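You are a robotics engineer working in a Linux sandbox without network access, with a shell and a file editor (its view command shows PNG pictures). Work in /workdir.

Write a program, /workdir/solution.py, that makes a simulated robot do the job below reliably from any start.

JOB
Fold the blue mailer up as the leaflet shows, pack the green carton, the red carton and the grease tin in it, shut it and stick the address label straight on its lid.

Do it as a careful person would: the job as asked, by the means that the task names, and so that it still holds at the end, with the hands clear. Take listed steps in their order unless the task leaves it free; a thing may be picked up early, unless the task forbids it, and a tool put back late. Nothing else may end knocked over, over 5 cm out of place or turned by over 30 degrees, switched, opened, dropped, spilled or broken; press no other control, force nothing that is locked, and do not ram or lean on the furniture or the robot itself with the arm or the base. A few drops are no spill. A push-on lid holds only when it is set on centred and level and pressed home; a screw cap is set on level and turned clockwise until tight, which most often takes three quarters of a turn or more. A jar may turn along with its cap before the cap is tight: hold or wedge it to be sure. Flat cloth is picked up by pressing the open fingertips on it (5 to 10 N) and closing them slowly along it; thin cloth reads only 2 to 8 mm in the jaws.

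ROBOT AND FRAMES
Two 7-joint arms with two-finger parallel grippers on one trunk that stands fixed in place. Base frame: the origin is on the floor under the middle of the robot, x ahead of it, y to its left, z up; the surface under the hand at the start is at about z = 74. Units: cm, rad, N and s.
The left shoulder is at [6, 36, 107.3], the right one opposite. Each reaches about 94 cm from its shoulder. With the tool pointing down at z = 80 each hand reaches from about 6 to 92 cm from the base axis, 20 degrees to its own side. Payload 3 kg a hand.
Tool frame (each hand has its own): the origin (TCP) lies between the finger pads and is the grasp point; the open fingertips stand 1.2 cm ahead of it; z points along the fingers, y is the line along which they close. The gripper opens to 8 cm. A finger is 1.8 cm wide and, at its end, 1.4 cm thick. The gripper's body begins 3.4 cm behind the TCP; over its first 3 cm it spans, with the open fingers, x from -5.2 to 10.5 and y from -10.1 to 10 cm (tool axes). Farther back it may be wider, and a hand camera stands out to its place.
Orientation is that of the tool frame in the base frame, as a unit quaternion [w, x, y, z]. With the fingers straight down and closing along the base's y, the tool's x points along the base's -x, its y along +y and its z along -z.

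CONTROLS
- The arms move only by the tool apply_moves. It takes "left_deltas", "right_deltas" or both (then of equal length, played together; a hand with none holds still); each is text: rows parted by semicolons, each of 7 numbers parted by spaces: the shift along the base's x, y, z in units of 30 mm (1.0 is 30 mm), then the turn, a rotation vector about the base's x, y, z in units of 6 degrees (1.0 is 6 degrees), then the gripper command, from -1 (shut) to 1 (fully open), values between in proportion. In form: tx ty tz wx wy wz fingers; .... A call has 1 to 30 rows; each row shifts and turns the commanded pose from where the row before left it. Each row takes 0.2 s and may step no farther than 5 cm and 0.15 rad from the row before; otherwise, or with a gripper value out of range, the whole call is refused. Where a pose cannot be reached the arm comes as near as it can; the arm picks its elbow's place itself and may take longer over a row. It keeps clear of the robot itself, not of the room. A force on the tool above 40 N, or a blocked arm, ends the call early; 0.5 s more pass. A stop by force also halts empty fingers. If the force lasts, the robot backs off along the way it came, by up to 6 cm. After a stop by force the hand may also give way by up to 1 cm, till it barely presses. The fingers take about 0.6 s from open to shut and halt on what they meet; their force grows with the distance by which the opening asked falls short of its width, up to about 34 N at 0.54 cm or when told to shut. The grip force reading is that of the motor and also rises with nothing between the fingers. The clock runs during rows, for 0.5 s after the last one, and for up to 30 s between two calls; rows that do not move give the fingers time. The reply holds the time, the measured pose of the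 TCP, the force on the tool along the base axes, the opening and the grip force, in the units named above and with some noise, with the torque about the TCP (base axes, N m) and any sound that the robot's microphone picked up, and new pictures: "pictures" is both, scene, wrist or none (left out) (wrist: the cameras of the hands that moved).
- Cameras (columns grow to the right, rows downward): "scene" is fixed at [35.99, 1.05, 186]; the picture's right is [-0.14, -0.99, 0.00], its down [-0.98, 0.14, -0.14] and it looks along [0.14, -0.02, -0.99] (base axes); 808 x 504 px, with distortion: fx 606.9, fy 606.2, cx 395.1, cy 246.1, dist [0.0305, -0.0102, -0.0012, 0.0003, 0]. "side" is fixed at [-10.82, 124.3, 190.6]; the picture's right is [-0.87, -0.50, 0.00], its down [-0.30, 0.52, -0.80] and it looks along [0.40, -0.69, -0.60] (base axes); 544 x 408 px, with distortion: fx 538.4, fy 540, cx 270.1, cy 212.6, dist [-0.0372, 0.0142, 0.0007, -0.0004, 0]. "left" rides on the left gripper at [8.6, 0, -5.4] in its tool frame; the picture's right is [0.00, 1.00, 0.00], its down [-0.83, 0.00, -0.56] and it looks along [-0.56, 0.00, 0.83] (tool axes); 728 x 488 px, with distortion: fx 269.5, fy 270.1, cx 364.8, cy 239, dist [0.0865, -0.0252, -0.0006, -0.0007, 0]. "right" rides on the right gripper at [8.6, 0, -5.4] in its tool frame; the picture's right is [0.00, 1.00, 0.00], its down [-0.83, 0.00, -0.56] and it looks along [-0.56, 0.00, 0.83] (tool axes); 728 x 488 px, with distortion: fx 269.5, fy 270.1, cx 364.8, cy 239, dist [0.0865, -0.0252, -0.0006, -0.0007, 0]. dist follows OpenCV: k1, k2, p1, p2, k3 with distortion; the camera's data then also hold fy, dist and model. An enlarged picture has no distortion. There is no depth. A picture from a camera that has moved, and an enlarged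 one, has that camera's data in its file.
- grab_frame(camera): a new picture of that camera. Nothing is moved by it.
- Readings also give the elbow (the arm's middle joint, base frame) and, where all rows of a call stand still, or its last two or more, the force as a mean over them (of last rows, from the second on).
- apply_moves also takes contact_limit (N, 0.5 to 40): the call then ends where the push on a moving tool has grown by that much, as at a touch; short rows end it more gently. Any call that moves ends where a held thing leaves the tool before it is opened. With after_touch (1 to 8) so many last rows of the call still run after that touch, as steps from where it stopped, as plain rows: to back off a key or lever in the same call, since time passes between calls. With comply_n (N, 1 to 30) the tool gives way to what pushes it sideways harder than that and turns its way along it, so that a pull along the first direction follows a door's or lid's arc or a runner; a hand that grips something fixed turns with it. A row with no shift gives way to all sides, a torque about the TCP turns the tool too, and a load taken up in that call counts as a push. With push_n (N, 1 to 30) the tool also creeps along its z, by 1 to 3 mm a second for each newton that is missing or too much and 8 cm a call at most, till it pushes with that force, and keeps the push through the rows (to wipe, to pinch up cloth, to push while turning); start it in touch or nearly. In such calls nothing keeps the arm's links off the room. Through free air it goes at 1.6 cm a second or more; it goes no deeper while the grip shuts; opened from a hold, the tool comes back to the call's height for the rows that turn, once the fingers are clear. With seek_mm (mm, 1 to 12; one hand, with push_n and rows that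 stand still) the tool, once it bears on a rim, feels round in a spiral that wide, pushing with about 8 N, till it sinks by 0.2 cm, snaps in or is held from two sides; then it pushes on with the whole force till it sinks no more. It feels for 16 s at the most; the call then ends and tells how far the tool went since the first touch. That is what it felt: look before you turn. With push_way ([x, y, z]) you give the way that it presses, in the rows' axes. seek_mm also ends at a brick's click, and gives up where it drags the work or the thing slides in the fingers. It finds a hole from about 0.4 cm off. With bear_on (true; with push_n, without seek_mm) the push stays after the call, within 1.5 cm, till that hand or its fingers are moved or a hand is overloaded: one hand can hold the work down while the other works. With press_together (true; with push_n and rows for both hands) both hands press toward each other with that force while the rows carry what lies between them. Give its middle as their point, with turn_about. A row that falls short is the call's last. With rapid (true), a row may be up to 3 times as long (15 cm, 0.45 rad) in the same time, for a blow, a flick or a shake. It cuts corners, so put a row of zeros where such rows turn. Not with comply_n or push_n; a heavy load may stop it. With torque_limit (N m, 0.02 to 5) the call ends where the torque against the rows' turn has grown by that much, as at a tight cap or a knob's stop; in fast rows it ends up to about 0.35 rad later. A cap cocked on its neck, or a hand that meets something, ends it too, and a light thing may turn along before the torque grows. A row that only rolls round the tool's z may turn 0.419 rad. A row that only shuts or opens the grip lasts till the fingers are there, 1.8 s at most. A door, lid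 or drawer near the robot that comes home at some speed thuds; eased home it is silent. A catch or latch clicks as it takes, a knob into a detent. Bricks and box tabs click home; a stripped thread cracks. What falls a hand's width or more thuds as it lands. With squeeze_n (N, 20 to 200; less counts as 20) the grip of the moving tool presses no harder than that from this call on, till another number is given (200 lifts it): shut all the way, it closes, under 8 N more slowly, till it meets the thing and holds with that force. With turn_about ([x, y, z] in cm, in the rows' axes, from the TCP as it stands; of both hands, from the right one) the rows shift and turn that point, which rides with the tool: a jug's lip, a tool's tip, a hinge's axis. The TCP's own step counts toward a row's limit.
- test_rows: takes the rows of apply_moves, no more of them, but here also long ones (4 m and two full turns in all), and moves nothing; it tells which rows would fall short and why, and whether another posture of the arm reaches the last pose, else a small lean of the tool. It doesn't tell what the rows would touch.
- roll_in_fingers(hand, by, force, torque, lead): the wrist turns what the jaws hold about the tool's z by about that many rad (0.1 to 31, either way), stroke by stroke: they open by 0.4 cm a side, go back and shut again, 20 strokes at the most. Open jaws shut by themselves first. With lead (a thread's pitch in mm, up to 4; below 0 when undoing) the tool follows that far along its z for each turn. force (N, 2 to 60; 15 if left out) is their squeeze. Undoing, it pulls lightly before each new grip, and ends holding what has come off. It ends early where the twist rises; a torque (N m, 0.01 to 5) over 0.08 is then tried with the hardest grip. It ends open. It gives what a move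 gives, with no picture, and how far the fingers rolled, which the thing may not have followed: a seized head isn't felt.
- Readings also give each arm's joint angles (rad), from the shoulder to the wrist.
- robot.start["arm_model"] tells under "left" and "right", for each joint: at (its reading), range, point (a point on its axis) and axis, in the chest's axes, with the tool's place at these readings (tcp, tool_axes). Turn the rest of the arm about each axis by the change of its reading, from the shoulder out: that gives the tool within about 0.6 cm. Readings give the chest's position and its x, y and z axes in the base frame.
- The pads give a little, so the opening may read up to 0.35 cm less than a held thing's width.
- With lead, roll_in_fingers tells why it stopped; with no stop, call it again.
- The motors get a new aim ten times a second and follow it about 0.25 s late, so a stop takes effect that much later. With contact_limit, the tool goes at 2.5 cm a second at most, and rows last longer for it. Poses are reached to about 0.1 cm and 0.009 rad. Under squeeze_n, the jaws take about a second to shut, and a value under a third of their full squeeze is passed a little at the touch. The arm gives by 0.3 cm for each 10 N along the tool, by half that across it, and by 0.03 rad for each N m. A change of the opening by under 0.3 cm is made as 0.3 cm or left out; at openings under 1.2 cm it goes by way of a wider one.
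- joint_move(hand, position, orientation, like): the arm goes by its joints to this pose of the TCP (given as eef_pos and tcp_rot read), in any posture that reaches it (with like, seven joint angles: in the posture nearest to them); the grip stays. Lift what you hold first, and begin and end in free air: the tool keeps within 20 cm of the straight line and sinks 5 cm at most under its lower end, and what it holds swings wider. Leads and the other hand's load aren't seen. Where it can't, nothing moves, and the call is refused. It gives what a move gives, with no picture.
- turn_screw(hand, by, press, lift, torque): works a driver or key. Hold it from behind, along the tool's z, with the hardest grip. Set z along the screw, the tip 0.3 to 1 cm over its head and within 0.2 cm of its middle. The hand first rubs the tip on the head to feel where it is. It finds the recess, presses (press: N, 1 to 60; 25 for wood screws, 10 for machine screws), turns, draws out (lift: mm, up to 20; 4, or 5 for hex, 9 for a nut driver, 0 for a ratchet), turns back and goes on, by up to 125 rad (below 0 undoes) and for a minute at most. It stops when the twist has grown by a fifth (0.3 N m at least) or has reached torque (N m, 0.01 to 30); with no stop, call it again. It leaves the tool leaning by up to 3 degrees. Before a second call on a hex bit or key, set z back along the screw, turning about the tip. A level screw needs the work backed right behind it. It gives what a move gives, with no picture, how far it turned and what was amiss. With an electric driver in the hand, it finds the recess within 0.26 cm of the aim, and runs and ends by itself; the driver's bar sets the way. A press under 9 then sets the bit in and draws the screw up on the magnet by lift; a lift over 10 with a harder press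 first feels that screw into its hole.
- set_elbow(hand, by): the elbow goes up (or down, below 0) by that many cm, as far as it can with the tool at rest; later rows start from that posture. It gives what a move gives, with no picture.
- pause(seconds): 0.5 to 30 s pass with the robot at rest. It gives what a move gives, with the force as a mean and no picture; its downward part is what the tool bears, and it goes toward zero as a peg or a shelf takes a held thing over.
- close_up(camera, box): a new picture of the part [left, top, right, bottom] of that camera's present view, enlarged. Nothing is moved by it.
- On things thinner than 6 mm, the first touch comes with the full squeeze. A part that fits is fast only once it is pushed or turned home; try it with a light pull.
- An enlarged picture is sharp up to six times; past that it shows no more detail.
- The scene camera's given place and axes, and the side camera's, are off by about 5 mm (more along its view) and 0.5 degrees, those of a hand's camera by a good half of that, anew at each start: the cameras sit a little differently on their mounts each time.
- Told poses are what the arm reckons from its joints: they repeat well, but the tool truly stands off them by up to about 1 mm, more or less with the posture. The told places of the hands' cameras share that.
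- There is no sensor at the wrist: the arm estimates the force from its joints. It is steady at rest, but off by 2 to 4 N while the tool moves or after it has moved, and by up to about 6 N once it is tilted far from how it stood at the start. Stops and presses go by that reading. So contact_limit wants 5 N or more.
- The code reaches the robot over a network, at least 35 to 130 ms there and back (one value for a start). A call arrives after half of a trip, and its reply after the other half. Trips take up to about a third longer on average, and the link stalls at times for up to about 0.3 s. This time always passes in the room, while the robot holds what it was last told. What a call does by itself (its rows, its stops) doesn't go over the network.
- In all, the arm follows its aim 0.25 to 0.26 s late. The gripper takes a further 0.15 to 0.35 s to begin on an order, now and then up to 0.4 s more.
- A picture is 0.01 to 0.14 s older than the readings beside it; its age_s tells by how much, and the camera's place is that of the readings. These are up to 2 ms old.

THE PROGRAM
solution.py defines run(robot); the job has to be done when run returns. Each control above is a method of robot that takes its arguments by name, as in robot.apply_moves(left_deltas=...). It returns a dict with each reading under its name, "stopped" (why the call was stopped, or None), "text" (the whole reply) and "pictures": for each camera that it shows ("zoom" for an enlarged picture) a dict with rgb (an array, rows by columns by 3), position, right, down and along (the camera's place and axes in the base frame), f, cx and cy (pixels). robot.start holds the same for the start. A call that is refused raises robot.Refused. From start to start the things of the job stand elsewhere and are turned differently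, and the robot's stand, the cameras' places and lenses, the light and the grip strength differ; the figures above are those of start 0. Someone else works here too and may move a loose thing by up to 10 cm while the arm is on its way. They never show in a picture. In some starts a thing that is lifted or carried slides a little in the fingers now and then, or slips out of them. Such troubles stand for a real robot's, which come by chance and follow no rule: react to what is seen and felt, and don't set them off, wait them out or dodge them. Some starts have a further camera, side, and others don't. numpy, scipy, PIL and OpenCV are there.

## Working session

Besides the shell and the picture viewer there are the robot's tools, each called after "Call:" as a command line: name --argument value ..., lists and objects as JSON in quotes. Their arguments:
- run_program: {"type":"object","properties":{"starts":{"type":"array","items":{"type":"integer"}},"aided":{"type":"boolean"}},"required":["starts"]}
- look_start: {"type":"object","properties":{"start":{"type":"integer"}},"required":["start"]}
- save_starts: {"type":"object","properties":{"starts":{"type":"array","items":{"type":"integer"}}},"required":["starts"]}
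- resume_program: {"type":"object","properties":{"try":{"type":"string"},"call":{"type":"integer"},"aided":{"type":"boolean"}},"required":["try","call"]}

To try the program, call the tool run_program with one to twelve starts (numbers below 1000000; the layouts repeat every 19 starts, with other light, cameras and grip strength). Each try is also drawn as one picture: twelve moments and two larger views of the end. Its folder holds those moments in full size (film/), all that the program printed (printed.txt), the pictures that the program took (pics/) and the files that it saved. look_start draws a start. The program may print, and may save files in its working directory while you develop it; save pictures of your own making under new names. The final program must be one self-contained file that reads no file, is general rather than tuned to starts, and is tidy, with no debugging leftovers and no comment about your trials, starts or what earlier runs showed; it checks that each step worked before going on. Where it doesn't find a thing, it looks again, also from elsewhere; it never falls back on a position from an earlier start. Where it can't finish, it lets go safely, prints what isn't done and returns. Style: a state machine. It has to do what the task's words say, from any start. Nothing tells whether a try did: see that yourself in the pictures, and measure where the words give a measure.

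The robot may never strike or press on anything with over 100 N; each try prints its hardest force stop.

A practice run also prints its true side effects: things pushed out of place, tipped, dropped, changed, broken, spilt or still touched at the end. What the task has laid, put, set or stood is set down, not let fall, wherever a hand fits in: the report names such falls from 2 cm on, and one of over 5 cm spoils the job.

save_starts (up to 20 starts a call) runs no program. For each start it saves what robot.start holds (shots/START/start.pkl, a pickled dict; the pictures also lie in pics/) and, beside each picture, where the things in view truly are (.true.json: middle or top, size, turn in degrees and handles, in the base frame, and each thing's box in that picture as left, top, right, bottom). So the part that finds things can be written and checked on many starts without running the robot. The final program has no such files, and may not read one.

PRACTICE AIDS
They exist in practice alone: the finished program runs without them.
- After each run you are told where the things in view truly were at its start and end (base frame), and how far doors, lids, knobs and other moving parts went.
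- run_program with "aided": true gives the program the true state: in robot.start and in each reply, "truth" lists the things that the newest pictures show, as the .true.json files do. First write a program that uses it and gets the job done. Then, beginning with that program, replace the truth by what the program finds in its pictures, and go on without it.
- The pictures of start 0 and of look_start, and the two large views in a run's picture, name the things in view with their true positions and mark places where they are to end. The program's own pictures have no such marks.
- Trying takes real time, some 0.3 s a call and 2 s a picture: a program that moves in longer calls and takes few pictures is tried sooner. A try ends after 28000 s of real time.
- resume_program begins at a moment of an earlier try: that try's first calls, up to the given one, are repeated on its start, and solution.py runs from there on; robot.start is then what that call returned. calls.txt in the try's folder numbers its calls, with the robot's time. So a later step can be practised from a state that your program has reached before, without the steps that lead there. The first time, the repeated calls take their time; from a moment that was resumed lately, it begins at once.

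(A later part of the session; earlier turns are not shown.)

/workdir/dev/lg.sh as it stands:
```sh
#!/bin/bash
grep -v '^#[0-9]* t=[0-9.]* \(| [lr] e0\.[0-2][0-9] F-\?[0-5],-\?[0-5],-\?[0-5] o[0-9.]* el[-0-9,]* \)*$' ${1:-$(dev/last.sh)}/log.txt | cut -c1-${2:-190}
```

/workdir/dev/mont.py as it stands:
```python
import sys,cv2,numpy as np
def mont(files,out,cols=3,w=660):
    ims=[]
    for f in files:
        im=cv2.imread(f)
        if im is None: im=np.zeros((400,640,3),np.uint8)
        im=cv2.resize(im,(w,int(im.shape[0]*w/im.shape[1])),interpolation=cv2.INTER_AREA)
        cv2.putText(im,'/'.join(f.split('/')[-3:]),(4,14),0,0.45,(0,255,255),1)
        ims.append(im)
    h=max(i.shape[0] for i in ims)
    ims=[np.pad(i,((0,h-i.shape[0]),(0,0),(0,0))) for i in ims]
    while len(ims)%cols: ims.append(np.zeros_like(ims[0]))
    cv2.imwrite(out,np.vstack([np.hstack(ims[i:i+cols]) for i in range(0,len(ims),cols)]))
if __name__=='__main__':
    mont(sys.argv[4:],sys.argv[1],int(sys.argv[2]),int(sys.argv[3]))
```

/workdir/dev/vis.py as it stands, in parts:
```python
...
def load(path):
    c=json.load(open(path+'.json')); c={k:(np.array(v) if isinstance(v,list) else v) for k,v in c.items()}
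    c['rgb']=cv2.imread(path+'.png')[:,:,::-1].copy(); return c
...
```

```bash
cd /workdir; cat dev/st.py
```

```text
EDGES={0:28.5,1:25.5,2:38,3:24,4:29.5,5:29,6:43.5,7:34,8:40,9:29,10:40,11:25.5,12:39.5,13:39.5,14:34.5,15:39,16:34,17:34.5,18:40}
CENTRES=[(46.0,2.7),(43.3,-1),(50.7,-6.4),(35.5,7.5),(41.6,-3.1),(46.9,9.5),(56.3,16.5),(51,11.7),(56.4,8.1),(46,3.1),(56.6,-2.1),(38,4.2),(55.1,-4.8),(52.3,-2),(51.8,-2.1),(58.1,-3),(47.3,5.5),(46.3,6.4),(51.8,-6.1)]
class Fm:
    def __init__(s,x,y,yaw,side=1,z=74.0):
        s.o=A(x,y,z); s.yaw=yaw; s.s=side; s.R=Rz(yaw)@np.diag([side,1,1]); s.T=np.diag([1,side,1])
        s.work,s.aid=('right','left') if side>0 else ('left','right')
    def side(s,side): return Fm(s.o[0],s.o[1],s.yaw,side,s.o[2])
    def p(s,*a): return s.o+s.R@(A(*a) if len(a)==3 else np.array(a[0],float))
    def inv(s,p): return s.R.T@(np.array(p)-s.o)
    def wp(s,w): return (s.p(w[0]),s.R@w[1]@s.T)+tuple(w[2:])
def tip(p,R,g=None,n=1,off=(0,0,1.28)): return (np.array(p,float)-R@A(*off),R,g,n)
def go(b,M,work=None,aid=None,**k):
    for h,ws in ((M.work,work),(M.aid,aid)):
        if ws is not None: k[h]=[M.wp(w) for w in ([ws] if isinstance(ws,tuple) else ws)]
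    return b.move(**k)
def where(b,M,h,off=(0,0,1.28)):
    p,R=b.pose(h); return M.inv(p+R@M.T@A(*off))
HOME={'left':(A(62,46,98),Rz(-90)@hand(180)),'right':(A(62,-46,98),Rz(-90)@hand(0))}
def park(b,*hs):
    hs=hs or ('left','right')
    b.move(**{h:HOME[h] for h in hs},step=4.5,ang=.14)
    for h in hs:
        j=b.s[h+'_joint angles']
        if abs(j[2])>.3 or abs(j[4])>.3:
            r=b.call('joint_move',hand=h,position=list(HOME[h][0]),orientation=R2q(HOME[h][1]),like=[-.2,.25,0,2.1,0,.8,-1.75])
            log('joint_move t=%.1f'%r['clock'],h,np.array(j),np.array(r[h+'_joint angles']),np.array(r[h+'_eef_pos'])-b.cmd[h][0])
def find(b,side=1,name=None,flat=False):
    b.truth={}; b.snap('scene',name); F=truth_frame(b,flat)
    log('   FIND',F.o,round(F.yaw,1),angs(b))
    return Fm(F.o[0],F.o[1],F.yaw,side)
def push_to_edge(b,M,edge):
    need=(M.p(6.5,-12.56,0)[0]-edge+3.2)/M.R[0,1]
    log('need',need)
    if need<.7: return
    off=(0,1.45,1.28)
    f=lambda s,v,z,n=1: tip((18.5*s,v,z),hand(90+90*s),0,n,(0,-1.45*s,1.28))
    f=lambda s,v,z,n=1: tip((18.5*s,v+1.45,z),hand(90-90*s),0,n)
    go(b,M,f(1,6.5,10),f(-1,6.5,10))
    go(b,M,down(lambda z,n=1:f(1,6.5,z,n),0,-.15),down(lambda z,n=1:f(-1,6.5,z,n),0,-.15))
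    z=[where(b,M,h)[2]+.07 for h in(M.work,M.aid)]; log(z)
    n=int(need/.4)+3
    go(b,M,*[[f(s,6.5,zz,2),f(s,5.35-need,zz,n),f(s,6-need,.3,2),f(s,6-need,10)] for s,zz in zip((1,-1),z)])
def press(b,M,u,v,az,lean,depth=.45,g=8,z=.3,**k):
    R=hand(az,lean); d=A(cos(az),sin(az),0); off=((.55 if lean<5 else .85)*np.sign(lean),0,1.28); z0=z-.15*(abs(lean)>5)
    f=lambda zz,n=1: tip(A(u,v,zz)+d*np.sign(lean)*.25*min(0,zz-z0),R,g,n,off)
    go(b,M,aid=[f(12)],**k)
    go(b,M,aid=down(f,z0,z0-.15-depth))
    return [f(z0+.5,3),f(12)]
def front_wall(b,M):
    up=press(b,M,-2.5,1.9,90,22,work=tip((6.5,-16,6),hand(-90,17),0))
    def f(t,ln,r,n=3,gap=0):
        R=hand(-90,ln); return (touch('F',{'F':t},R,0,(1,-1),6.5,r,6.9,gap),R,0,n)
    R=hand(-90,17)
    e=lambda t,d,n=3,back=0: tip(A(6.5,-5.66-6.9*cos(t)-back,6.9*sin(t)),R,0,n,(-.87,0,1.28-d))
    go(b,M,[e(0,-3,1,2),e(0,1.9,2,1),e(0,1.9,2,.3),e(8,1.7,4),e(20,1.45,3),e(30,1.25),e(45,1.0)]); peek(b,M.aid)
    go(b,M,[e(60,1.2)]+[f(t,ln,5.5,3) for t,ln in ((75,22),(90,25),(110,30),(125,30),(135,30))]+[f(t,30,3.9/-cos(t),3) for t in (140,146,152)]); peek(b,M.aid)
    b.call('pause',seconds=15)
    go(b,M,[f(t,ln,5.2,2) for t,ln in ((135,30),(120,30),(100,25),(85,20),(70,15))]+[tip((8,-10,12),hand(-90,5))])
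    go(b,M,tip((16,-5,18),hand(-45)),up)
    peek(b,M.aid,None,'rest')
def grip_pose(F,lean=25,u=-6.0,r=5.5):
    R=Rx(90-F)@hand(180,lean)
    return spot('F',{'F':F},u,-5.66-r,.15),R
def grip_front(b,M,F,lean=25,u=-6.0,**k):
    p,R=grip_pose(F,lean,u)
    go(b,M,aid=[(p+A(0,0,9),R,4)],**k)
    go(b,M,aid=[(p+A(0,0,3),R,4),(p,R,4,3),(p,R,0,5)])
    return p,R
def carry(b,M,N,p,R,h=3.5):
    go(b,M,aid=(p+A(0,0,h),R,0,4))
    go(b,N,aid=[(p+A(0,0,h),R,0),(p+A(0,0,.5),R,0,3),(p,R,0,4)],step=2,ang=.06)
def let_go(b,M,p,R,**k):
    go(b,M,aid=(p,R,3.5)); peek(b,'scene')
    go(b,M,aid=[(p-R[:,2]*3,R,3.5,3),(p+A(0,0,9),R,3.5)],**k)
def turned(w,Q,c,d=(0,0,0)):
    c=np.array(c,float); return (c+Q@(w[0]-c)+A(*d),Q@w[1])+tuple(w[2:])
def swing(p,R,t,F0,F,n=2):
    """grip on the front wall with the floor raised by t about the back crease"""
    w=turned((p,R,0,n),Rx(F0-F),(0,-5.66,.15))
    return turned(w,Rx(-t),(0,5.66,.15))
def elbow(b,*hs):
    for h in hs:
        r=b.call('set_elbow',hand=h,by=40); log('elbow t=%.1f'%r['clock'],h,r[h+'_elbow'],np.array(r[h+'_joint angles']),np.array(r[h+'_eef_pos'])-b.cmd[h][0])
def back_crease(b,M,p,R,F0=81):
    up=press(b,M.side(-M.s),-6.5,9.3,90,22,g=3)
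    sw=lambda ts: [swing(p,R,t,F0,F0-t*.35) for t in ts]
    go(b,M,aid=sw((5,12,20,30,40,50,60,70,77,83))); peek(b,'scene','L')
    b.call('pause',seconds=10)
    go(b,M,aid=sw((72,60,50,44)))
    go(b,M.side(-M.s),aid=up+[tip((-20,18,25),hand(180),0)])
    go(b,M,aid=sw((35,25,15,5,0))); peek(b,'scene','Lrest')
def back_wall(b,M,p,R):
    W=hand(0,12)
    def f(t,n=2,r=4.0,gap=0):
        return (touch('tuck',{'B':t,'lid':np.interp(t,(40,80),(0,12)),'tuck':3},W,0,(1,-1),3,r,6.35,gap),W,0,n)
    go(b,M,[tip((8,27,24),W,0),f(36,2,5,1),f(42,3,5)])
    let_go(b,M,p,R)
    up=press(b,M,-20.5,0,180,10,depth=.6); peek(b,'scene','held2')
    for ts in((50,60,70,85),(95,105,115),(125,132,137)):
        go(b,M,[f(t,r=np.interp(t,(42,90),(5,3.6))) for t in ts]); peek(b,M.aid)
    b.call('pause',seconds=15); peek(b,'scene','over')
    go(b,M,[f(t) for t in (125,110,95,80,70,62)]+[tip((6,17,28),W)])
    go(b,M,tip((24,10,28),hand(0)),up); peek(b,'scene','rest')
def ears(b,M,F=81,B=79):
    def f(e,n=2,gap=0):
        az,out,fr,w,r,dB=[np.interp(e,(0,20,35,50,65,90,120,140),x) for x in((-5,-30,-52,-75,-92,-103,-108,-108),(28,26,21,15,10,6,2,0),(3,10,12,12,12,14,16,18),(8.8,8.8,9.2,9.6,9.8,10,10,10),(4,4,4,4,3.9,3.8,3.8,3.8),(2,9,10,10,8,3,-1,-4))]
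        R=tilt(az,out,fr); return (touch('RB',{'B':B+dB*(B<85),'RB':e},R,8,(1,),w,r,5.3,gap),R,8,n)
    w=f(0,3,1.2)
    go(b,M,[(w[0]+A(7,0,12),w[1],8),(w[0]+A(4,0,2),w[1],8),w]); peek(b,'scene','e0')
    go(b,M,[f(e) for e in (0,20,35,50,65,90,110,125,140,146)]); peek(b,M.aid,'e2')
    b.call('pause',seconds=5)
    w=f(72)
    go(b,M,[f(110),f(90),w,(w[0]+A(1,-4,8),hand(-90),8)]); peek(b,M.aid,'e3')
    R=hand(-90)
    f=lambda e,n=2,gap=0: (touch('RF',{'F':F,'RF':e},R,8,(1,),-9.0,3.3,5.3,gap),R,8,n)
    w=f(-12,3,.8)
    go(b,M,[(w[0]+A(0,0,7),R,8),w]+[f(e) for e in (-12,0,20,40,60,80,100,120,140)]); peek(b,M.aid,'e4')
    b.call('pause',seconds=5)
    w=f(65)
    go(b,M,[f(110),f(85),w,(w[0]+A(1,0,12),R,8)]); peek(b,M.aid,'e5')
def side_wall(b,M,p,R,first=True):
    def f(o,fo,ro,r,g=0,n=2,gap=0):
        W=hand(-90,0,ro); return (touch('Ri',{'Ro':o,'Rt':fo/2,'Ri':fo/2},W,g,(1,),0,r,6.75,gap),W,g,n)
    if first: lift=lambda k,n=2: turned((p,R,0,n),Rx(12*max(k,0))@Ry(-4*max(k,0)),p,(0,0,7*k))
    else: lift=lambda k,n=2: turned((p,R,0,n),Ry(-4*max(k,0)),p,(0,0,4.6*k))
    W=hand(-90,0,30); e=lambda u,z,n=2: tip((u,-1,z),W,0,n,(0,1.45,1.28))
    go(b,M,e(28,16),[lift(.3,3),lift(1,5)]); peek(b,'scene','s0'); log(b.truth.get('blue mailer %s inner wall'%M.work))
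    go(b,M,[e(26,3.8),e(23.5,3.7,5)]); peek(b,M.work,'s1')
    go(b,M,[e(23.3,3.7,3),e(22.9,3.7,3),e(22.4,3.7,3),e(22.0,3.7,3)],[lift(k) for k in (.6,.3,.1,-.02)]); peek(b,M.work,'s2')
    go(b,M,[f(*a) for a in((32,14,28,4.8),(42,14,25,4.8),(52,14,25,4.8),(65,14,25,4.8),(78,14,20,4.7),(90,15,15,4.5))]); peek(b,M.work,'s3')
    go(b,M,f(90,20,15,4.5,5.4,5))
    go(b,M,[f(90,fo,15,4.7,5.4) for fo in (35,50,65,80)]); peek(b,M.work,'s4')
    if first:
        go(b,M,aid=(p,R,3.5))
        go(b,M,aid=[(p-R[:,2]*3,R,3.5,3),(p+A(-6,0,12),R,3.5)])
        W=hand(180,15)
        g=lambda t,n=2,d=0: tip(spot('Lw',{'B':t},-13,18.8)+A(0,1.45+d,0),W,0,n)
        w=g(66,2,2)
        go(b,M,aid=[(w[0]+A(-7,-12,6),W,0),(w[0]+A(-7,0,2),W,0),w])
        go(b,M,aid=[g(t,3) for t in (70,80,88,90)]); peek(b,M.work,'a2')
    def o(u,z,ro,g,n=3): return tip((u,0,z),hand(-90,0,ro),g,n,(0,-g/2,1.28))
    go(b,M,[o(10.6,6.2,15,5.4),o(10.4,4.5,12,5.4)]); peek(b,M.work,'s5')
    go(b,M,[o(10.3,3.1,0,5.4,4)]); peek(b,M.work,'s6')
    go(b,M,[o(10.1,3.2,0,g) for g in (4.6,3.8,3,2.2)]); peek(b,M.work,'s7')
    lock(b,M)
def lock(b,M):
    sh=lambda t: peek(b,M.work,None,t)
    def o(ro,w,g=0,n=3): return tip((10.0,0,3.2+2.2*(ro<0)),hand(-90,0,ro),g,n,(0,-w/2,1.28-2.2*(ro<0)))
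    go(b,M,o(0,1.6)); sh('shut')
    for ro in (3,5,7,9):
        go(b,M,o(ro,1.0)); sh('roll %d'%ro)
        if b.s[M.work+'_opening']<1.0: break
    go(b,M,[o(0,.92)]+[o(-ro,(.92+2.2*sin(ro))/cos(ro)) for ro in (5,10,15)]); sh('in')
    go(b,M,o(-15,1.5,3.2)); sh('open')
    go(b,M,[tip((9.5,0,4.5),hand(-90),4.5,3),tip((10,-2,14),hand(-90),4.5)]); sh('up')
def pack(b,M,name,u,v,z,off,depth):
    h='left'; b.truth={}; b.snap('scene'); t=b.truth[name]; c=np.array(t['centre']); top=c[2]+.8
    yaw=t['yaw'] if off else 0
    yaw=(yaw+110)%180-110
    R=Rz(yaw)@DOWN; P=A(c[0],c[1],top-depth+1.28)+R[:,0]*off
    up=lambda d: P+A(0,0,d)
    b.move(left=[(up(16),R,6.2)],step=4.5,ang=.14)
    b.move(left=[(up(3),R,6.2),(P,R,6.2,4),(P,R,4.3,5)]); log('grip',b.s['left_opening'],b.s['left_grip_force'])
    W=hand(-90); f=lambda zz,n=1,g=4.3: tip((u,v-off,zz),W,g,n)
    M=M.side(-1); u=-u
    b.move(left=[(up(2),R,4.3,3),(up(10),R,4.3)])
    go(b,M,[tip((u,-4,12),W,4.3),f(10),f(z+1),f(z,4)]); peek(b,'left',name[:3]+'1')
    go(b,M,[f(z,4,5.6)]); peek(b,'left',name[:3]+'2'); log(b.truth.get(name))
    go(b,M,[f(z+3,3,5.6),f(9,1,5.6),tip((u,-4,14),W,5.6)])
def anchor(b,M,**k):
    p,R=grip_pose(89.5,0,-5,5.7)
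    go(b,M,aid=[(p+A(-12,-7,14),R,3.4),(p+A(0,-5,6),R,3.4),(p+A(0,-.5,3.5),R,3.4)],step=4,**k)
    go(b,M,aid=[(p+A(0,-.5,0),R,3.4,4),(p,R,3.4,2),(p,R,0,5)])
    return [(p,R,3.4,4),(p+A(0,-.8,0),R,3.4),(p+A(0,-.8,3.5),R,3.4),(p+A(0,-7,5),R,3.4),(p+A(-12,-7,14),R,3.4)]
def wing(b,M,top=160):
    def f(e,n=2,gap=0):
        az,out,fr=[np.interp(e,(0,30,60,90,120,160),x) for x in((-55,-70,-90,-95,-97,-97),(12,9,5,0,0,0),(0,3,6,10,15,22))]
        R=tilt(az,out,fr); return (touch('Rw',{'B':89.5,'Rw':e},R,8,(1,),18.8,4.4,6.02,gap),R,8,n)
    w=f(0,3,1)
    go(b,M,[(w[0]+A(7,0,8),w[1],8),(w[0]+A(4,0,2),w[1],8),w],step=4); peek(b,M.aid)
    go(b,M,[f(e) for e in (0,10,20,30)]); peek(b,M.aid)
    go(b,M,[f(e) for e in (45,60,75,90,105,120,140,150,top)]); peek(b,M.aid,'w'+M.work[0])
    b.call('pause',seconds=8)
    w=f(80)
    go(b,M,[f(135),f(110),w,(w[0]+A(4,-2,8),hand(-90),8)]); peek(b,M.aid)
def tuck(b,M,top=50):
    def f(t,g=0,n=2,d=0):
        R=Rx(t)@hand(0); return (spot('tuck',{'B':89.5,'tuck':t},5,28.6+d,.15),R,g,n)
    go(b,M,[(A(16,3,30),hand(-30),4),f(0,4,1,5),f(0,4,3),f(0,0,5)]); peek(b,M.aid)
    for ts in ((8,16),(24,32),(40,top)):
        go(b,M,[f(t) for t in ts]); peek(b,M.aid)
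    b.call('pause',seconds=3)
    go(b,M,[f(40),f(28),f(25,4,4),f(25,4,2,4)]); peek(b,M.aid,'t1')
def cap(lid,tk,d,n=2,u=0,slack=0):
    h=spot('lid',{'B':89.5,'lid':lid},u,23.53,.15); a=180.5-lid-tk; c=lid-.5
    vf=h[1]-min(d/cos(a),6.35)*sin(a)-.15/cos(a); vr=h[1]+d*sin(c)/cos(c)+.15/cos(c)+slack
    return tip((u,(vf+vr)/2,h[2]-d),hand(0),vr-vf,n)
def refind(b,M,name=None):
    b.truth={}; b.snap(M.work,name); b.snap('scene'); F=truth_frame(b); log('   REFIND',F.o,round(F.yaw,1),angs(b)); return Fm(F.o[0],F.o[1],F.yaw,M.s)
def nose(b,M):
    R=hand(0); g=6.3
    f=lambda t,n=2,dz=0: tip(spot('tuck',{'B':89.5,'lid':np.interp(t,(25,45,90),(0,2,5)),'tuck':t},0,29.88,0)+A(0,0,dz),R,g,n,(0,g/2+.9,1.28))
    go(b,M,[f(25,1,5),f(25,2,1),f(25,3,.2)]); peek(b,M.work)
    go(b,M,[f(t) for t in (30,38,46)]); peek(b,M.work)
    go(b,M,[f(t) for t in (58,70,82)]); peek(b,M.work,'t2')
    go(b,M,[cap(4,t,5.2*-cos(t+3.5),3,slack=s) for t,s in ((100,.8),(115,.6),(128,.4),(140,.2))]); peek(b,M.work,'t3')
    go(b,M,[cap(3,142,4.3,3)])
def close(b,M):
    M=refind(b,M); d=4.68
    for ls in ((3,6,9,12),(16,20,25),(30,35,40)):
        go(b,M,[cap(l,142-l*.5,d-l*.006,3) for l in ls]); M=refind(b,M,'c%d'%ls[-1])
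    go(b,M,[cap(48,120,4.2,3),cap(54,118,4,3)]); peek(b,M.work,'c54')
    go(b,M,[cap(60,113,3.5,3),cap(66,108,2.8,3),cap(71,104,2.3,3)]); peek(b,M.work,'c71')
    R=hand(0); f=lambda z,n=3: tip((0,-2.1,z),R,8,n)
    go(b,M,[f(8.3),f(7.8),f(7.35)]); peek(b,M.work,'c90')
    go(b,M,[f(8.5),f(16)]); peek(b,M.work,'c91')
```

```bash
cd /workdir; for n in 25 26 27 28 29 30 31 33; do echo "--- e$n"; cat dev/e$n.py; done; cat dev/kin.py dev/plan.py dev/vis.py; cat dev/b.sh dev/lh.sh; ls shots/0 shots/0/pics
```

```text
--- e25
def start(b):
    c=b.truth['blue mailer']['centre']; lay=int(np.argmin([np.hypot(c[0]-x,c[1]-y) for x,y in CENTRES])); edge=EDGES[lay]
    park(b); M=find(b,flat=True); M=M.side(1 if M.yaw<-90 else -1); y0=M.o[1]
    push_to_edge(b,M,edge)
    M=find(b,M.s,flat=True)
    front_wall(b,M)
    park(b); M=find(b,M.s)
    N=Fm(48,y0,-90,M.s)
    p,R=grip_front(b,M,87,0,-3)
    carry(b,M,N,p,R); let_go(b,N,p,R); park(b); N=find(b,1)
    p,R=grip_front(b,N,87,20,-6.5)
    back_crease(b,N,p,R,87)
    back_wall(b,N,p,R)
    park(b); N=find(b,-1)
    p,R=grip_front(b,N,89,15,-5.5)
    M=Fm(58.5,y0,-90,-1); carry(b,N,M,p,R,1.5); peek(b,'scene')
    ears(b,M,89,74)
    side_wall(b,M,p,R)
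    return M
def main(b):
    M=start(b)
    b.strict=False
    def o(u,z,ro,g,n=3): return tip((u,0,z),hand(-90,0,ro),g,n,(0,0,1.28))
    def sh(r,t): peek(b,M.work,None,'%s grip %.1f'%(t,r['left_grip_force']))
    sh(go(b,M,o(9.5,3,0,1.0,10)),'shut')
    sh(go(b,M,[o(9.5,2.8,0,1.0,10),o(9.5,1.9,0,1.0,8),o(9.5,1.9,0,1.0,2)]),'down')
    sh(go(b,M,o(9.5,2.8,0,1.5,3)),'open')
    sh(go(b,M,o(9.5,2.8,0,5,5)),'open')
    peek(b,M.work,'s9')
--- e26
def main(b):
    M=Fm(58.5,2.74,-90,-1); b.g['left']=2.4
    lock(b,M)
    go(b,M,aid=[(A(-20,8,22),hand(180),0)])
    park(b); N=find(b,1,'f1')
    p,R=grip_front(b,N,89,15,-5.5)
    M=Fm(58.5,16,-90,1); carry(b,N,M,p,R,1.5); peek(b,'scene')
    ears(b,M,89,84)
    side_wall(b,M,p,R,False)
    let_go(b,M,p,R); park(b); find(b,1,'f2')
--- e27
def main(b):
    M=Fm(58.5,16,-90,1); p,R=grip_pose(89,15,-5.5); b.joints=True
    ears(b,M,89,90)
    side_wall(b,M,p,R,False)
    let_go(b,M,p,R); park(b); find(b,1,'f2')
--- e28
def main(b):
    N=find(b,1); b.joints=True
    p,R=grip_front(b,N,89,15,-5.5)
    M=Fm(57,0,-90,1); carry(b,N,M,p,R,1.5); let_go(b,M,p,R); park(b); M=find(b,1)
    pack(b,M,'green carton',2.9,.65,2.55,.95,.85); park(b,'left'); M=find(b,1)
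    pack(b,M,'red carton',-2.9,.65,2.55,.95,.85); park(b,'left'); M=find(b,1)
    pack(b,M,'grease tin',0,-.3,2.6,0,.95); park(b,'left'); M=find(b,1,'f3')
--- e29
def main(b):
    M=find(b,1); b.joints=True
    up=anchor(b,M); peek(b,M.aid,'a1')
    wing(b,M)
    go(b,M,aid=up); park(b); M=find(b,-1)
    up=anchor(b,M); peek(b,M.aid,'a2')
    wing(b,M)
    tuck(b,M)
    go(b,M,aid=up+[(A(-25,-12,18),hand(-120),3.4)])
    nose(b,M)
    close(b,M)
    park(b); find(b,1,'f4')
--- e30
def main(b):
    M=Fm(57.08,-.47,-91.8,-1)
    nose(b,M)
    close(b,M)
    park(b); find(b,1,'f4')
--- e31
def main(b):
    M=find(b,-1); R=hand(-90)
    f=lambda v,z,n=3: tip((0,v,z),R,8,n)
    go(b,M,[f(-4,14),f(-3.6,10.8)]); peek(b,M.work,'p0')
    for v,z in ((-3.9,9),(-4.1,8),(-4.1,7.5),(-4.1,7.3),(-4.1,7.1),(-4.1,6.95),(-4.1,6.8)):
        r=go(b,M,[f(v,z)]); log(z,r['left_force'],where(b,M,M.work)); peek(b,M.work)
        if r['left_force'][2]>15: break
    go(b,M,[f(-4.1,8),f(-4.1,14)]); peek(b,M.work,'p1')
    b.call('pause',seconds=20); peek(b,M.work)
    park(b); find(b,1,'f4')
--- e33
def jm(b,M,h,w,like):
    p,R=M.wp(w)[:2]; r=b.call('joint_move',hand=h,position=list(p),orientation=R2q(R),like=like); b.cmd[h]=(p,R)
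    log('joint_move t=%.1f'%r['clock'],h,np.array(r[h+'_joint angles']),np.array(r[h+'_eef_pos'])-p,r['stopped'])
def main(b):
    b.joints=True
    L=Fm(48.1,-36.6,-85,1); al=50; R=Rx(90-al)@hand(0)
    f=lambda v,z,g,n=3: tip((0,v,z),R,g,n,(0,g/2,1.28))
    def see(n):
        b.truth={}; b.zoom_at('right',b.pose('right')[0]+b.pose('right')[1]@A(0,0,2),4.5,n); log('   ',n,b.truth.get('address label'))
    go(b,L,[tip((0,-6,22),hand(0),3)])
    jm(b,L,'right',f(-4,14,3),[-1.9,1.3,1.1,2.8,-2.6,0.8,-0.3])
    go(b,L,[f(-5,8,3),f(-4.6,6.6,3)]); see('l0')
    go(b,L,[f(-3.16,6.4,3,4)]); see('l1')
    go(b,L,[f(-3.0,7.2,2.2,4)]); see('l2')
    go(b,L,[f(-2.5,7.85,1.3,4)]); see('l3')
    go(b,L,[f(-2.5,7.85,0,5)]); see('l4')
    go(b,L,[f(-2.2,8.8,0,5)]); see('l5')
    go(b,L,[f(-1.4,11,0,6)]); see('l6')
    go(b,L,[f(0,15,0,8)]); see('l7'); b.snap('right','l8')
import pickle
_S=pickle.load(open('/workdir/shots/0/start.pkl','rb'))
def rod(a,t):
    K=np.array([[0,-a[2],a[1]],[a[2],0,-a[0]],[-a[1],a[0],0]]); return np.eye(3)+np.sin(t)*K+(1-np.cos(t))*K@K
class Arm:
    def __init__(s,h,S=_S):
        m=S['arm_model'][h]; s.at=np.array(m['at']); s.rg=np.array(m['range']); c=np.array(S['chest position'])
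        s.pt=np.array(m['point'])+c; s.ax=np.array(m['axis']); s.ax/=np.linalg.norm(s.ax,axis=1)[:,None]; s.tcp=np.array(m['tcp'])+c; s.R=np.array(m['tool_axes']).T
    def fk(s,q):
        R=np.eye(3); t=np.zeros(3); P=[];Z=[]
        for i in range(7):
            P.append(R@s.pt[i]+t); Z.append(R@s.ax[i])
            Q=rod(s.ax[i],q[i]-s.at[i]); t=t+R@(s.pt[i]-Q@s.pt[i]); R=R@Q
        return R@s.tcp+t,R@s.R,np.array(P),np.array(Z)
    def ik(s,p,R,q,it=60,pull=0):
        q=np.array(q,float); q0=q.copy(); lo,hi=s.rg[:,0]+.05,s.rg[:,1]-.05
        for k in range(it):
            a,Q,P,Z=s.fk(q); e=np.r_[(p-a)/30,Rot.from_matrix(R@Q.T).as_rotvec()]
            if np.abs(e).max()<1e-3: return q
            J=np.vstack([np.cross(Z,a-P).T/30,Z.T])
            d=np.linalg.solve(J.T@J+2e-3*np.eye(7),J.T@e); n=q+d; sat=(n<lo)|(n>hi)
            if sat.any(): J=J*~sat; d=np.linalg.solve(J.T@J+2e-3*np.eye(7),J.T@e)
            q=np.clip(q+d*min(1,.5/max(1e-9,np.abs(d).max())),lo,hi)
        return None
    def margin(s,q): return np.minimum(q-s.rg[:,0],s.rg[:,1]-q).min()
import os,sys,itertools
os.chdir('/tmp')
exec(open('/workdir/dev/lib.py').read()); exec(open('/workdir/dev/geo.py').read()); exec(open('/workdir/dev/st.py').read())
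_PP={}
def panel_pts(n,s=.6):
    if n not in _PP:
        poly=np.array(PANEL[n][3]); out=[]
        for a,c in zip(poly,np.roll(poly,-1,0)):
            k=max(1,int(np.linalg.norm(c-a)/.3)); out+=[a+(c-a)*i/k for i in range(k)]
        lo,hi=poly.min(0),poly.max(0)
        for x in np.arange(lo[0],hi[0],s):
            for y in np.arange(lo[1],hi[1],s):
                if cv2.pointPolygonTest(poly.astype(np.float32),(float(x),float(y)),False)>0: out.append((x,y))
        _PP[n]=np.c_[np.array(out),np.full(len(out),.15)]
    return _PP[n]
def cloud(ang,names):
    P=[];L=[]
    for n in names:
        R,t=placed(n,ang); q=panel_pts(n)@R.T+t; P.append(q); L+=[n]*len(q)
    return np.vstack(P).astype(np.float32),np.array(L)
BOX={'body':((-2.2,2.2),(-10.2,10.2),(-11,-3.4)),'block':((-5.3,-2.2),(-1.5,1.5),(-9.2,-4.6)),'cam':((7.4,11.1),(-2.2,2.2),(-9.5,-6.3)),'cam2':((8.5,9.8),(-2.2,2.2),(-6.3,-5.2)),'brk':((2,8),(-1,1),(-11.5,-9.5)),'link7':((-4.3,4.3),(-4.3,4.3),(-26,-11))}
def boxes(g,sides=(1,-1)):
    B=dict(BOX)
    for s in sides:
        B['fin%d'%s]=((-.87,.87),tuple(sorted((s*g/2,s*(g/2+1.45)))),(-.67,1.28))
        B['fla%d'%s]=((-1,1),tuple(sorted((s*g/2,s*(g/2+2.1)))),(-1.6,-.67))
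        B['flb%d'%s]=((-1,1),tuple(sorted((s*g/2,s*(g/2+2.8)))),(-3.4,-1.6))
    a=np.array(list(B.values()),np.float32)
    return list(B),a.mean(2),(a[...,1]-a[...,0])/2
_BX={}
def sdf(p,R,g,P,sides=(1,-1),L=None):
    if (g,sides) not in _BX: _BX[g,sides]=boxes(g,sides)
    N,c,h=_BX[g,sides]
    q=((P-p.astype(np.float32))@R.astype(np.float32)); d=np.abs(q[:,None]-c)-h
    D=np.sqrt((np.maximum(d,0)**2).sum(-1))+np.minimum(d.max(-1),0)-.15
    if L is None: return D.min()
    i,j=np.unravel_index(D.argmin(),D.shape); return round(float(D[i,j]),2),N[j],str(L[i])
_CO=np.array(list(itertools.product((-1,1),repeat=3)))
def floor_gap(p,R,g):
    if (g,(1,-1)) not in _BX: _BX[g,(1,-1)]=boxes(g)
    N,c,h=_BX[g,(1,-1)]
    return (p[2]+c@R[2]-h@np.abs(R[2])).min()
def hand_cloud(w):
    return (np.vstack(list(hand_pts(w[2]).values()))[::3]@w[1].T+w[0]).astype(np.float32)
import numpy as np, cv2, json, pickle
def load(path):
    c=json.load(open(path+'.json')); c={k:(np.array(v) if isinstance(v,list) else v) for k,v in c.items()}
    c['rgb']=cv2.imread(path+'.png')[:,:,::-1].copy(); return c
def project(c,P):
    d=np.asarray(P,float)-c['position']; z=d@c['along']; x=d@c['right']/z; y=d@c['down']/z
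    if c.get('dist') is not None:
        k1,k2,p1,p2,k3=c['dist']; r=x*x+y*y; g=1+r*(k1+r*(k2+r*k3))
        x,y=x*g+2*p1*x*y+p2*(r+2*x*x), y*g+p1*(r+2*y*y)+2*p2*x*y
    return np.stack([c['cx']+c['f']*x,c['cy']+c.get('fy',c['f'])*y],-1)
def rect(c,o,eu,ev,ur,vr,res):
    u=np.arange(ur[0],ur[1],res); v=np.arange(vr[1],vr[0],-res)
    P=np.array(o)+u[None,:,None]*np.array(eu)+v[:,None,None]*np.array(ev)
    m=project(c,P).astype(np.float32)
    return cv2.remap(c['rgb'],m[...,0],m[...,1],cv2.INTER_CUBIC)
#!/bin/bash
cat /workdir/dev/lib.py /workdir/dev/geo.py "$@" > /workdir/solution.py
#!/bin/bash
/workdir/dev/lg.sh "$@" | sed -E 's/ (Lo|Ro|Li|Ri|Lt|Rt|LB|RB|LF|RF)=[0-9.]+//g'
shots/0:
pics
start.pkl

shots/0/pics:
000_left.json
000_left.png
000_left.true.json
000_right.json
000_right.png
000_right.true.json
000_scene.json
000_scene.png
000_scene.true.json
000_side.json
000_side.png
000_side.true.json
```

```bash
cd /workdir; python3 -c "
import json
d=json.load(open('shots/0/pics/000_scene.true.json'))
for t in (d if isinstance(d,list) else d.get('things',d)): print(json.dumps(t)[:420])
"; ls start0/pics runs/073*/ runs/073*/pics | head -50
```

```text
{"name": "blue mailer", "centre": [46.0, 2.7, 74.1], "size": [19.6, 11.3, 0.3], "yaw": -73.0, "tilt": 0, "foot_top_z": [74.0, 74.3], "box": [312, 239, 434, 339]}
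{"name": "green carton", "centre": [63.1, 35.1, 75.6], "size": [8.0, 5.0, 1.6], "yaw": -100.0, "tilt": 0, "foot_top_z": [74.8, 76.4], "box": [162, 205, 211, 235]}
{"name": "blue mailer inside", "top": [46.3, 2.9, 74.3], "size": [15.2, 8.6], "yaw": -73.0}
{"name": "red carton", "centre": [55.4, 36.4, 75.6], "size": [8.0, 5.0, 1.6], "yaw": -100.0, "tilt": 0, "foot_top_z": [74.8, 76.4], "box": [158, 247, 208, 276]}
{"name": "grease tin", "centre": [47.9, 37.7, 75.6], "size": [5.0, 5.0, 1.6], "yaw": -100.0, "tilt": 0, "foot_top_z": [74.8, 76.4]}
{"name": "address label", "centre": [48.1, -36.6, 81.5], "size": [6.0, 8.0, 0.0], "yaw": -85.0, "tilt": 0, "foot_top_z": [81.4, 81.6], "box": [570, 217, 616, 269]}
{"name": "order board", "centre": [55.2, 36.4, 74.4], "size": [12.0, 25.0, 0.8], "yaw": -100.0, "tilt": 0, "foot_top_z": [74.0, 74.8], "box": [146, 197, 224, 333]}
{"name": "blue mailer left inner wall", "centre": [39.8, 22.6, 74.1], "handles": [[39.0, 25.1, 74.1]], "moves": "turns", "axis": [0.95, 0.3, 0.0], "pivot": [40.8, 19.4, 74.1], "now": 0.0, "shut_open": [90.0, 0.0], "box": [242, 303, 298, 371]}
{"name": "blue mailer left wall top", "centre": [40.9, 19.0, 74.1], "moves": "turns", "axis": [0.95, 0.3, 0.0], "pivot": [41.0, 18.7, 74.1], "now": 0.0, "shut_open": [90.0, 0.0], "box": [275, 301, 301, 356]}
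{"name": "blue mailer left back ear", "centre": [50.9, 16.9, 74.1], "handles": [[50.0, 18.6, 74.1]], "moves": "turns", "axis": [0.95, 0.3, 0.0], "pivot": [51.9, 14.5, 74.1], "now": 0.0, "shut_open": [90.0, 0.0], "box": [276, 250, 312, 292]}
{"name": "blue mailer left outer wall", "centre": [42.0, 15.4, 74.1], "moves": "turns", "axis": [0.95, 0.3, 0.0], "pivot": [43.0, 12.1, 74.1], "now": -0.0, "shut_open": [90.0, 0.0], "box": [276, 284, 336, 357]}
{"name": "blue mailer left lid wing", "centre": [59.8, 18.9, 74.1], "handles": [[60.1, 21.7, 74.1]], "moves": "turns", "axis": [0.95, 0.3, 0.0], "pivot": [60.4, 16.4, 74.1], "now": 0.0, "shut_open": [90.0, 0.0], "box": [255, 199, 302, 249]}
{"name": "blue mailer right back ear", "centre": [58.1, -6.1, 74.1], "handles": [[58.3, -8.0, 74.1]], "moves": "turns", "axis": [-0.95, -0.3, 0.0], "pivot": [57.5, -3.6, 74.1], "now": 0.0, "shut_open": [90.0, 0.0], "box": [391, 204, 409, 238]}
{"name": "blue mailer right wall top", "centre": [51.0, -13.6, 74.1], "moves": "turns", "axis": [-0.95, -0.3, 0.0], "pivot": [50.9, -13.2, 74.1], "now": 0.0, "shut_open": [90.0, 0.0]}
{"name": "blue mailer right outer wall", "centre": [49.9, -10.0, 74.1], "moves": "turns", "axis": [-0.95, -0.3, 0.0], "pivot": [48.9, -6.6, 74.1], "now": -0.0, "shut_open": [90.0, 0.0], "box": [407, 238, 464, 294]}
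{"name": "blue mailer right inner wall", "centre": [52.2, -17.1, 74.1], "handles": [[52.9, -19.6, 74.1]], "moves": "turns", "axis": [-0.95, -0.3, 0.0], "pivot": [51.1, -13.9, 74.1], "now": 0.0, "shut_open": [90.0, 0.0]}
runs/073_start0/:
calls.txt
film
film.png
l0.json
l0.png
l1.json
l1.png
l2.json
l2.png
l3.json
l3.png
l4.json
l4.png
l5.json
l5.png
l6.json
l6.png
l7.json
l7.png
l8.json
l8.png
log.txt
pics
printed.txt
solution.py

runs/073_start0/pics:
363_scene.json
363_scene.png
367_zoom.json
367_zoom.png
369_zoom.json
369_zoom.png
371_zoom.json
371_zoom.png
373_zoom.json
373_zoom.png
375_zoom.json
375_zoom.png
377_zoom.json
377_zoom.png
379_zoom.json
379_zoom.png
381_zoom.json
381_zoom.png
382_right.json
382_right.png

start0/pics:
```

View /workdir/start0/pics/000_scene.png

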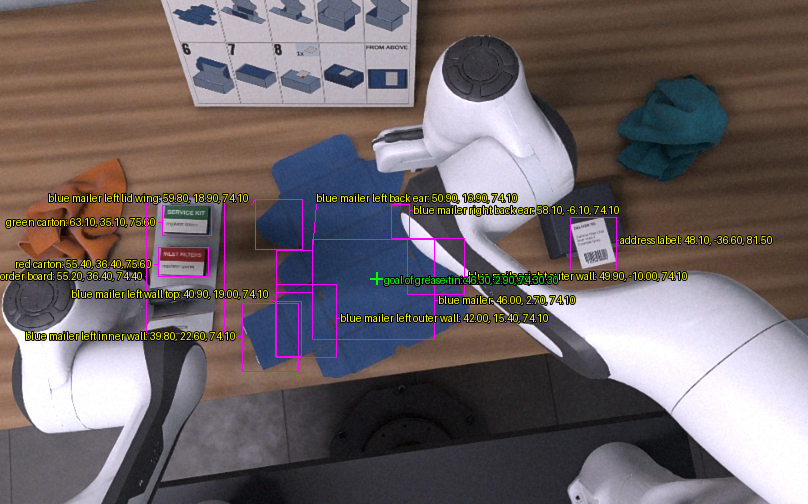

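```bash
cd /workdir; ls v | head -80; grep -l leaf dev/*.py; ls runs/*/leaf* runs/*/*leaf* 2>/dev/null | head -20
```

```text
b_right.png
b_zoom0.png
b_zoom1.png
b_zoom2.png
b_zoom3.png
b_zoom4.png
blank.png
m1.png
m2.png
```

```bash
cd /workdir; ls runs | head -12; ls runs/002*/ runs/003*/ runs/004*/ | head -70; python3 -c "
import cv2
for i in range(5): print(cv2.imread('v/b_zoom%d.png'%i).shape)"
```

```text
002_start0
003_start0
004_start9
005_start9
006_start9
007_start9
008_start9
009_start9
010_start9
011_start9
012_start9
013_start9
runs/002_start0/:
a_scene.json
a_scene.png
a_zoom.json
a_zoom.png
b_right.json
b_right.png
b_zoom0.json
b_zoom0.png
b_zoom1.json
b_zoom1.png
b_zoom2.json
b_zoom2.png
b_zoom3.json
b_zoom3.png
b_zoom4.json
b_zoom4.png
c_right.json
c_right.png
calls.txt
d_right.json
d_right.png
film
film.png
pics
printed.txt
solution.py

runs/003_start0/:
calls.txt
film
film.png
h0.json
h0.png
h0b.json
h0b.png
h1.json
h1.png
h1b.json
h1b.png
h2.json
h2.png
h2b.json
h2b.png
log.txt
pics
printed.txt
solution.py

runs/004_start9/:
calls.txt
film
film.png
log.txt
pics
printed.txt
s0_scene.json
s0_scene.png
s0_side.json
s0_side.png
solution.py
z0.json
z0.png
(485, 728, 3)
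(485, 728, 3)
(485, 728, 3)
(485, 728, 3)
(485, 728, 3)
```

```bash
cd /workdir; python3 dev/mont.py v/m1.png 2 728 v/b_zoom1.png v/b_zoom2.png v/b_zoom3.png v/b_zoom4.png
```

```text
(no output)
```

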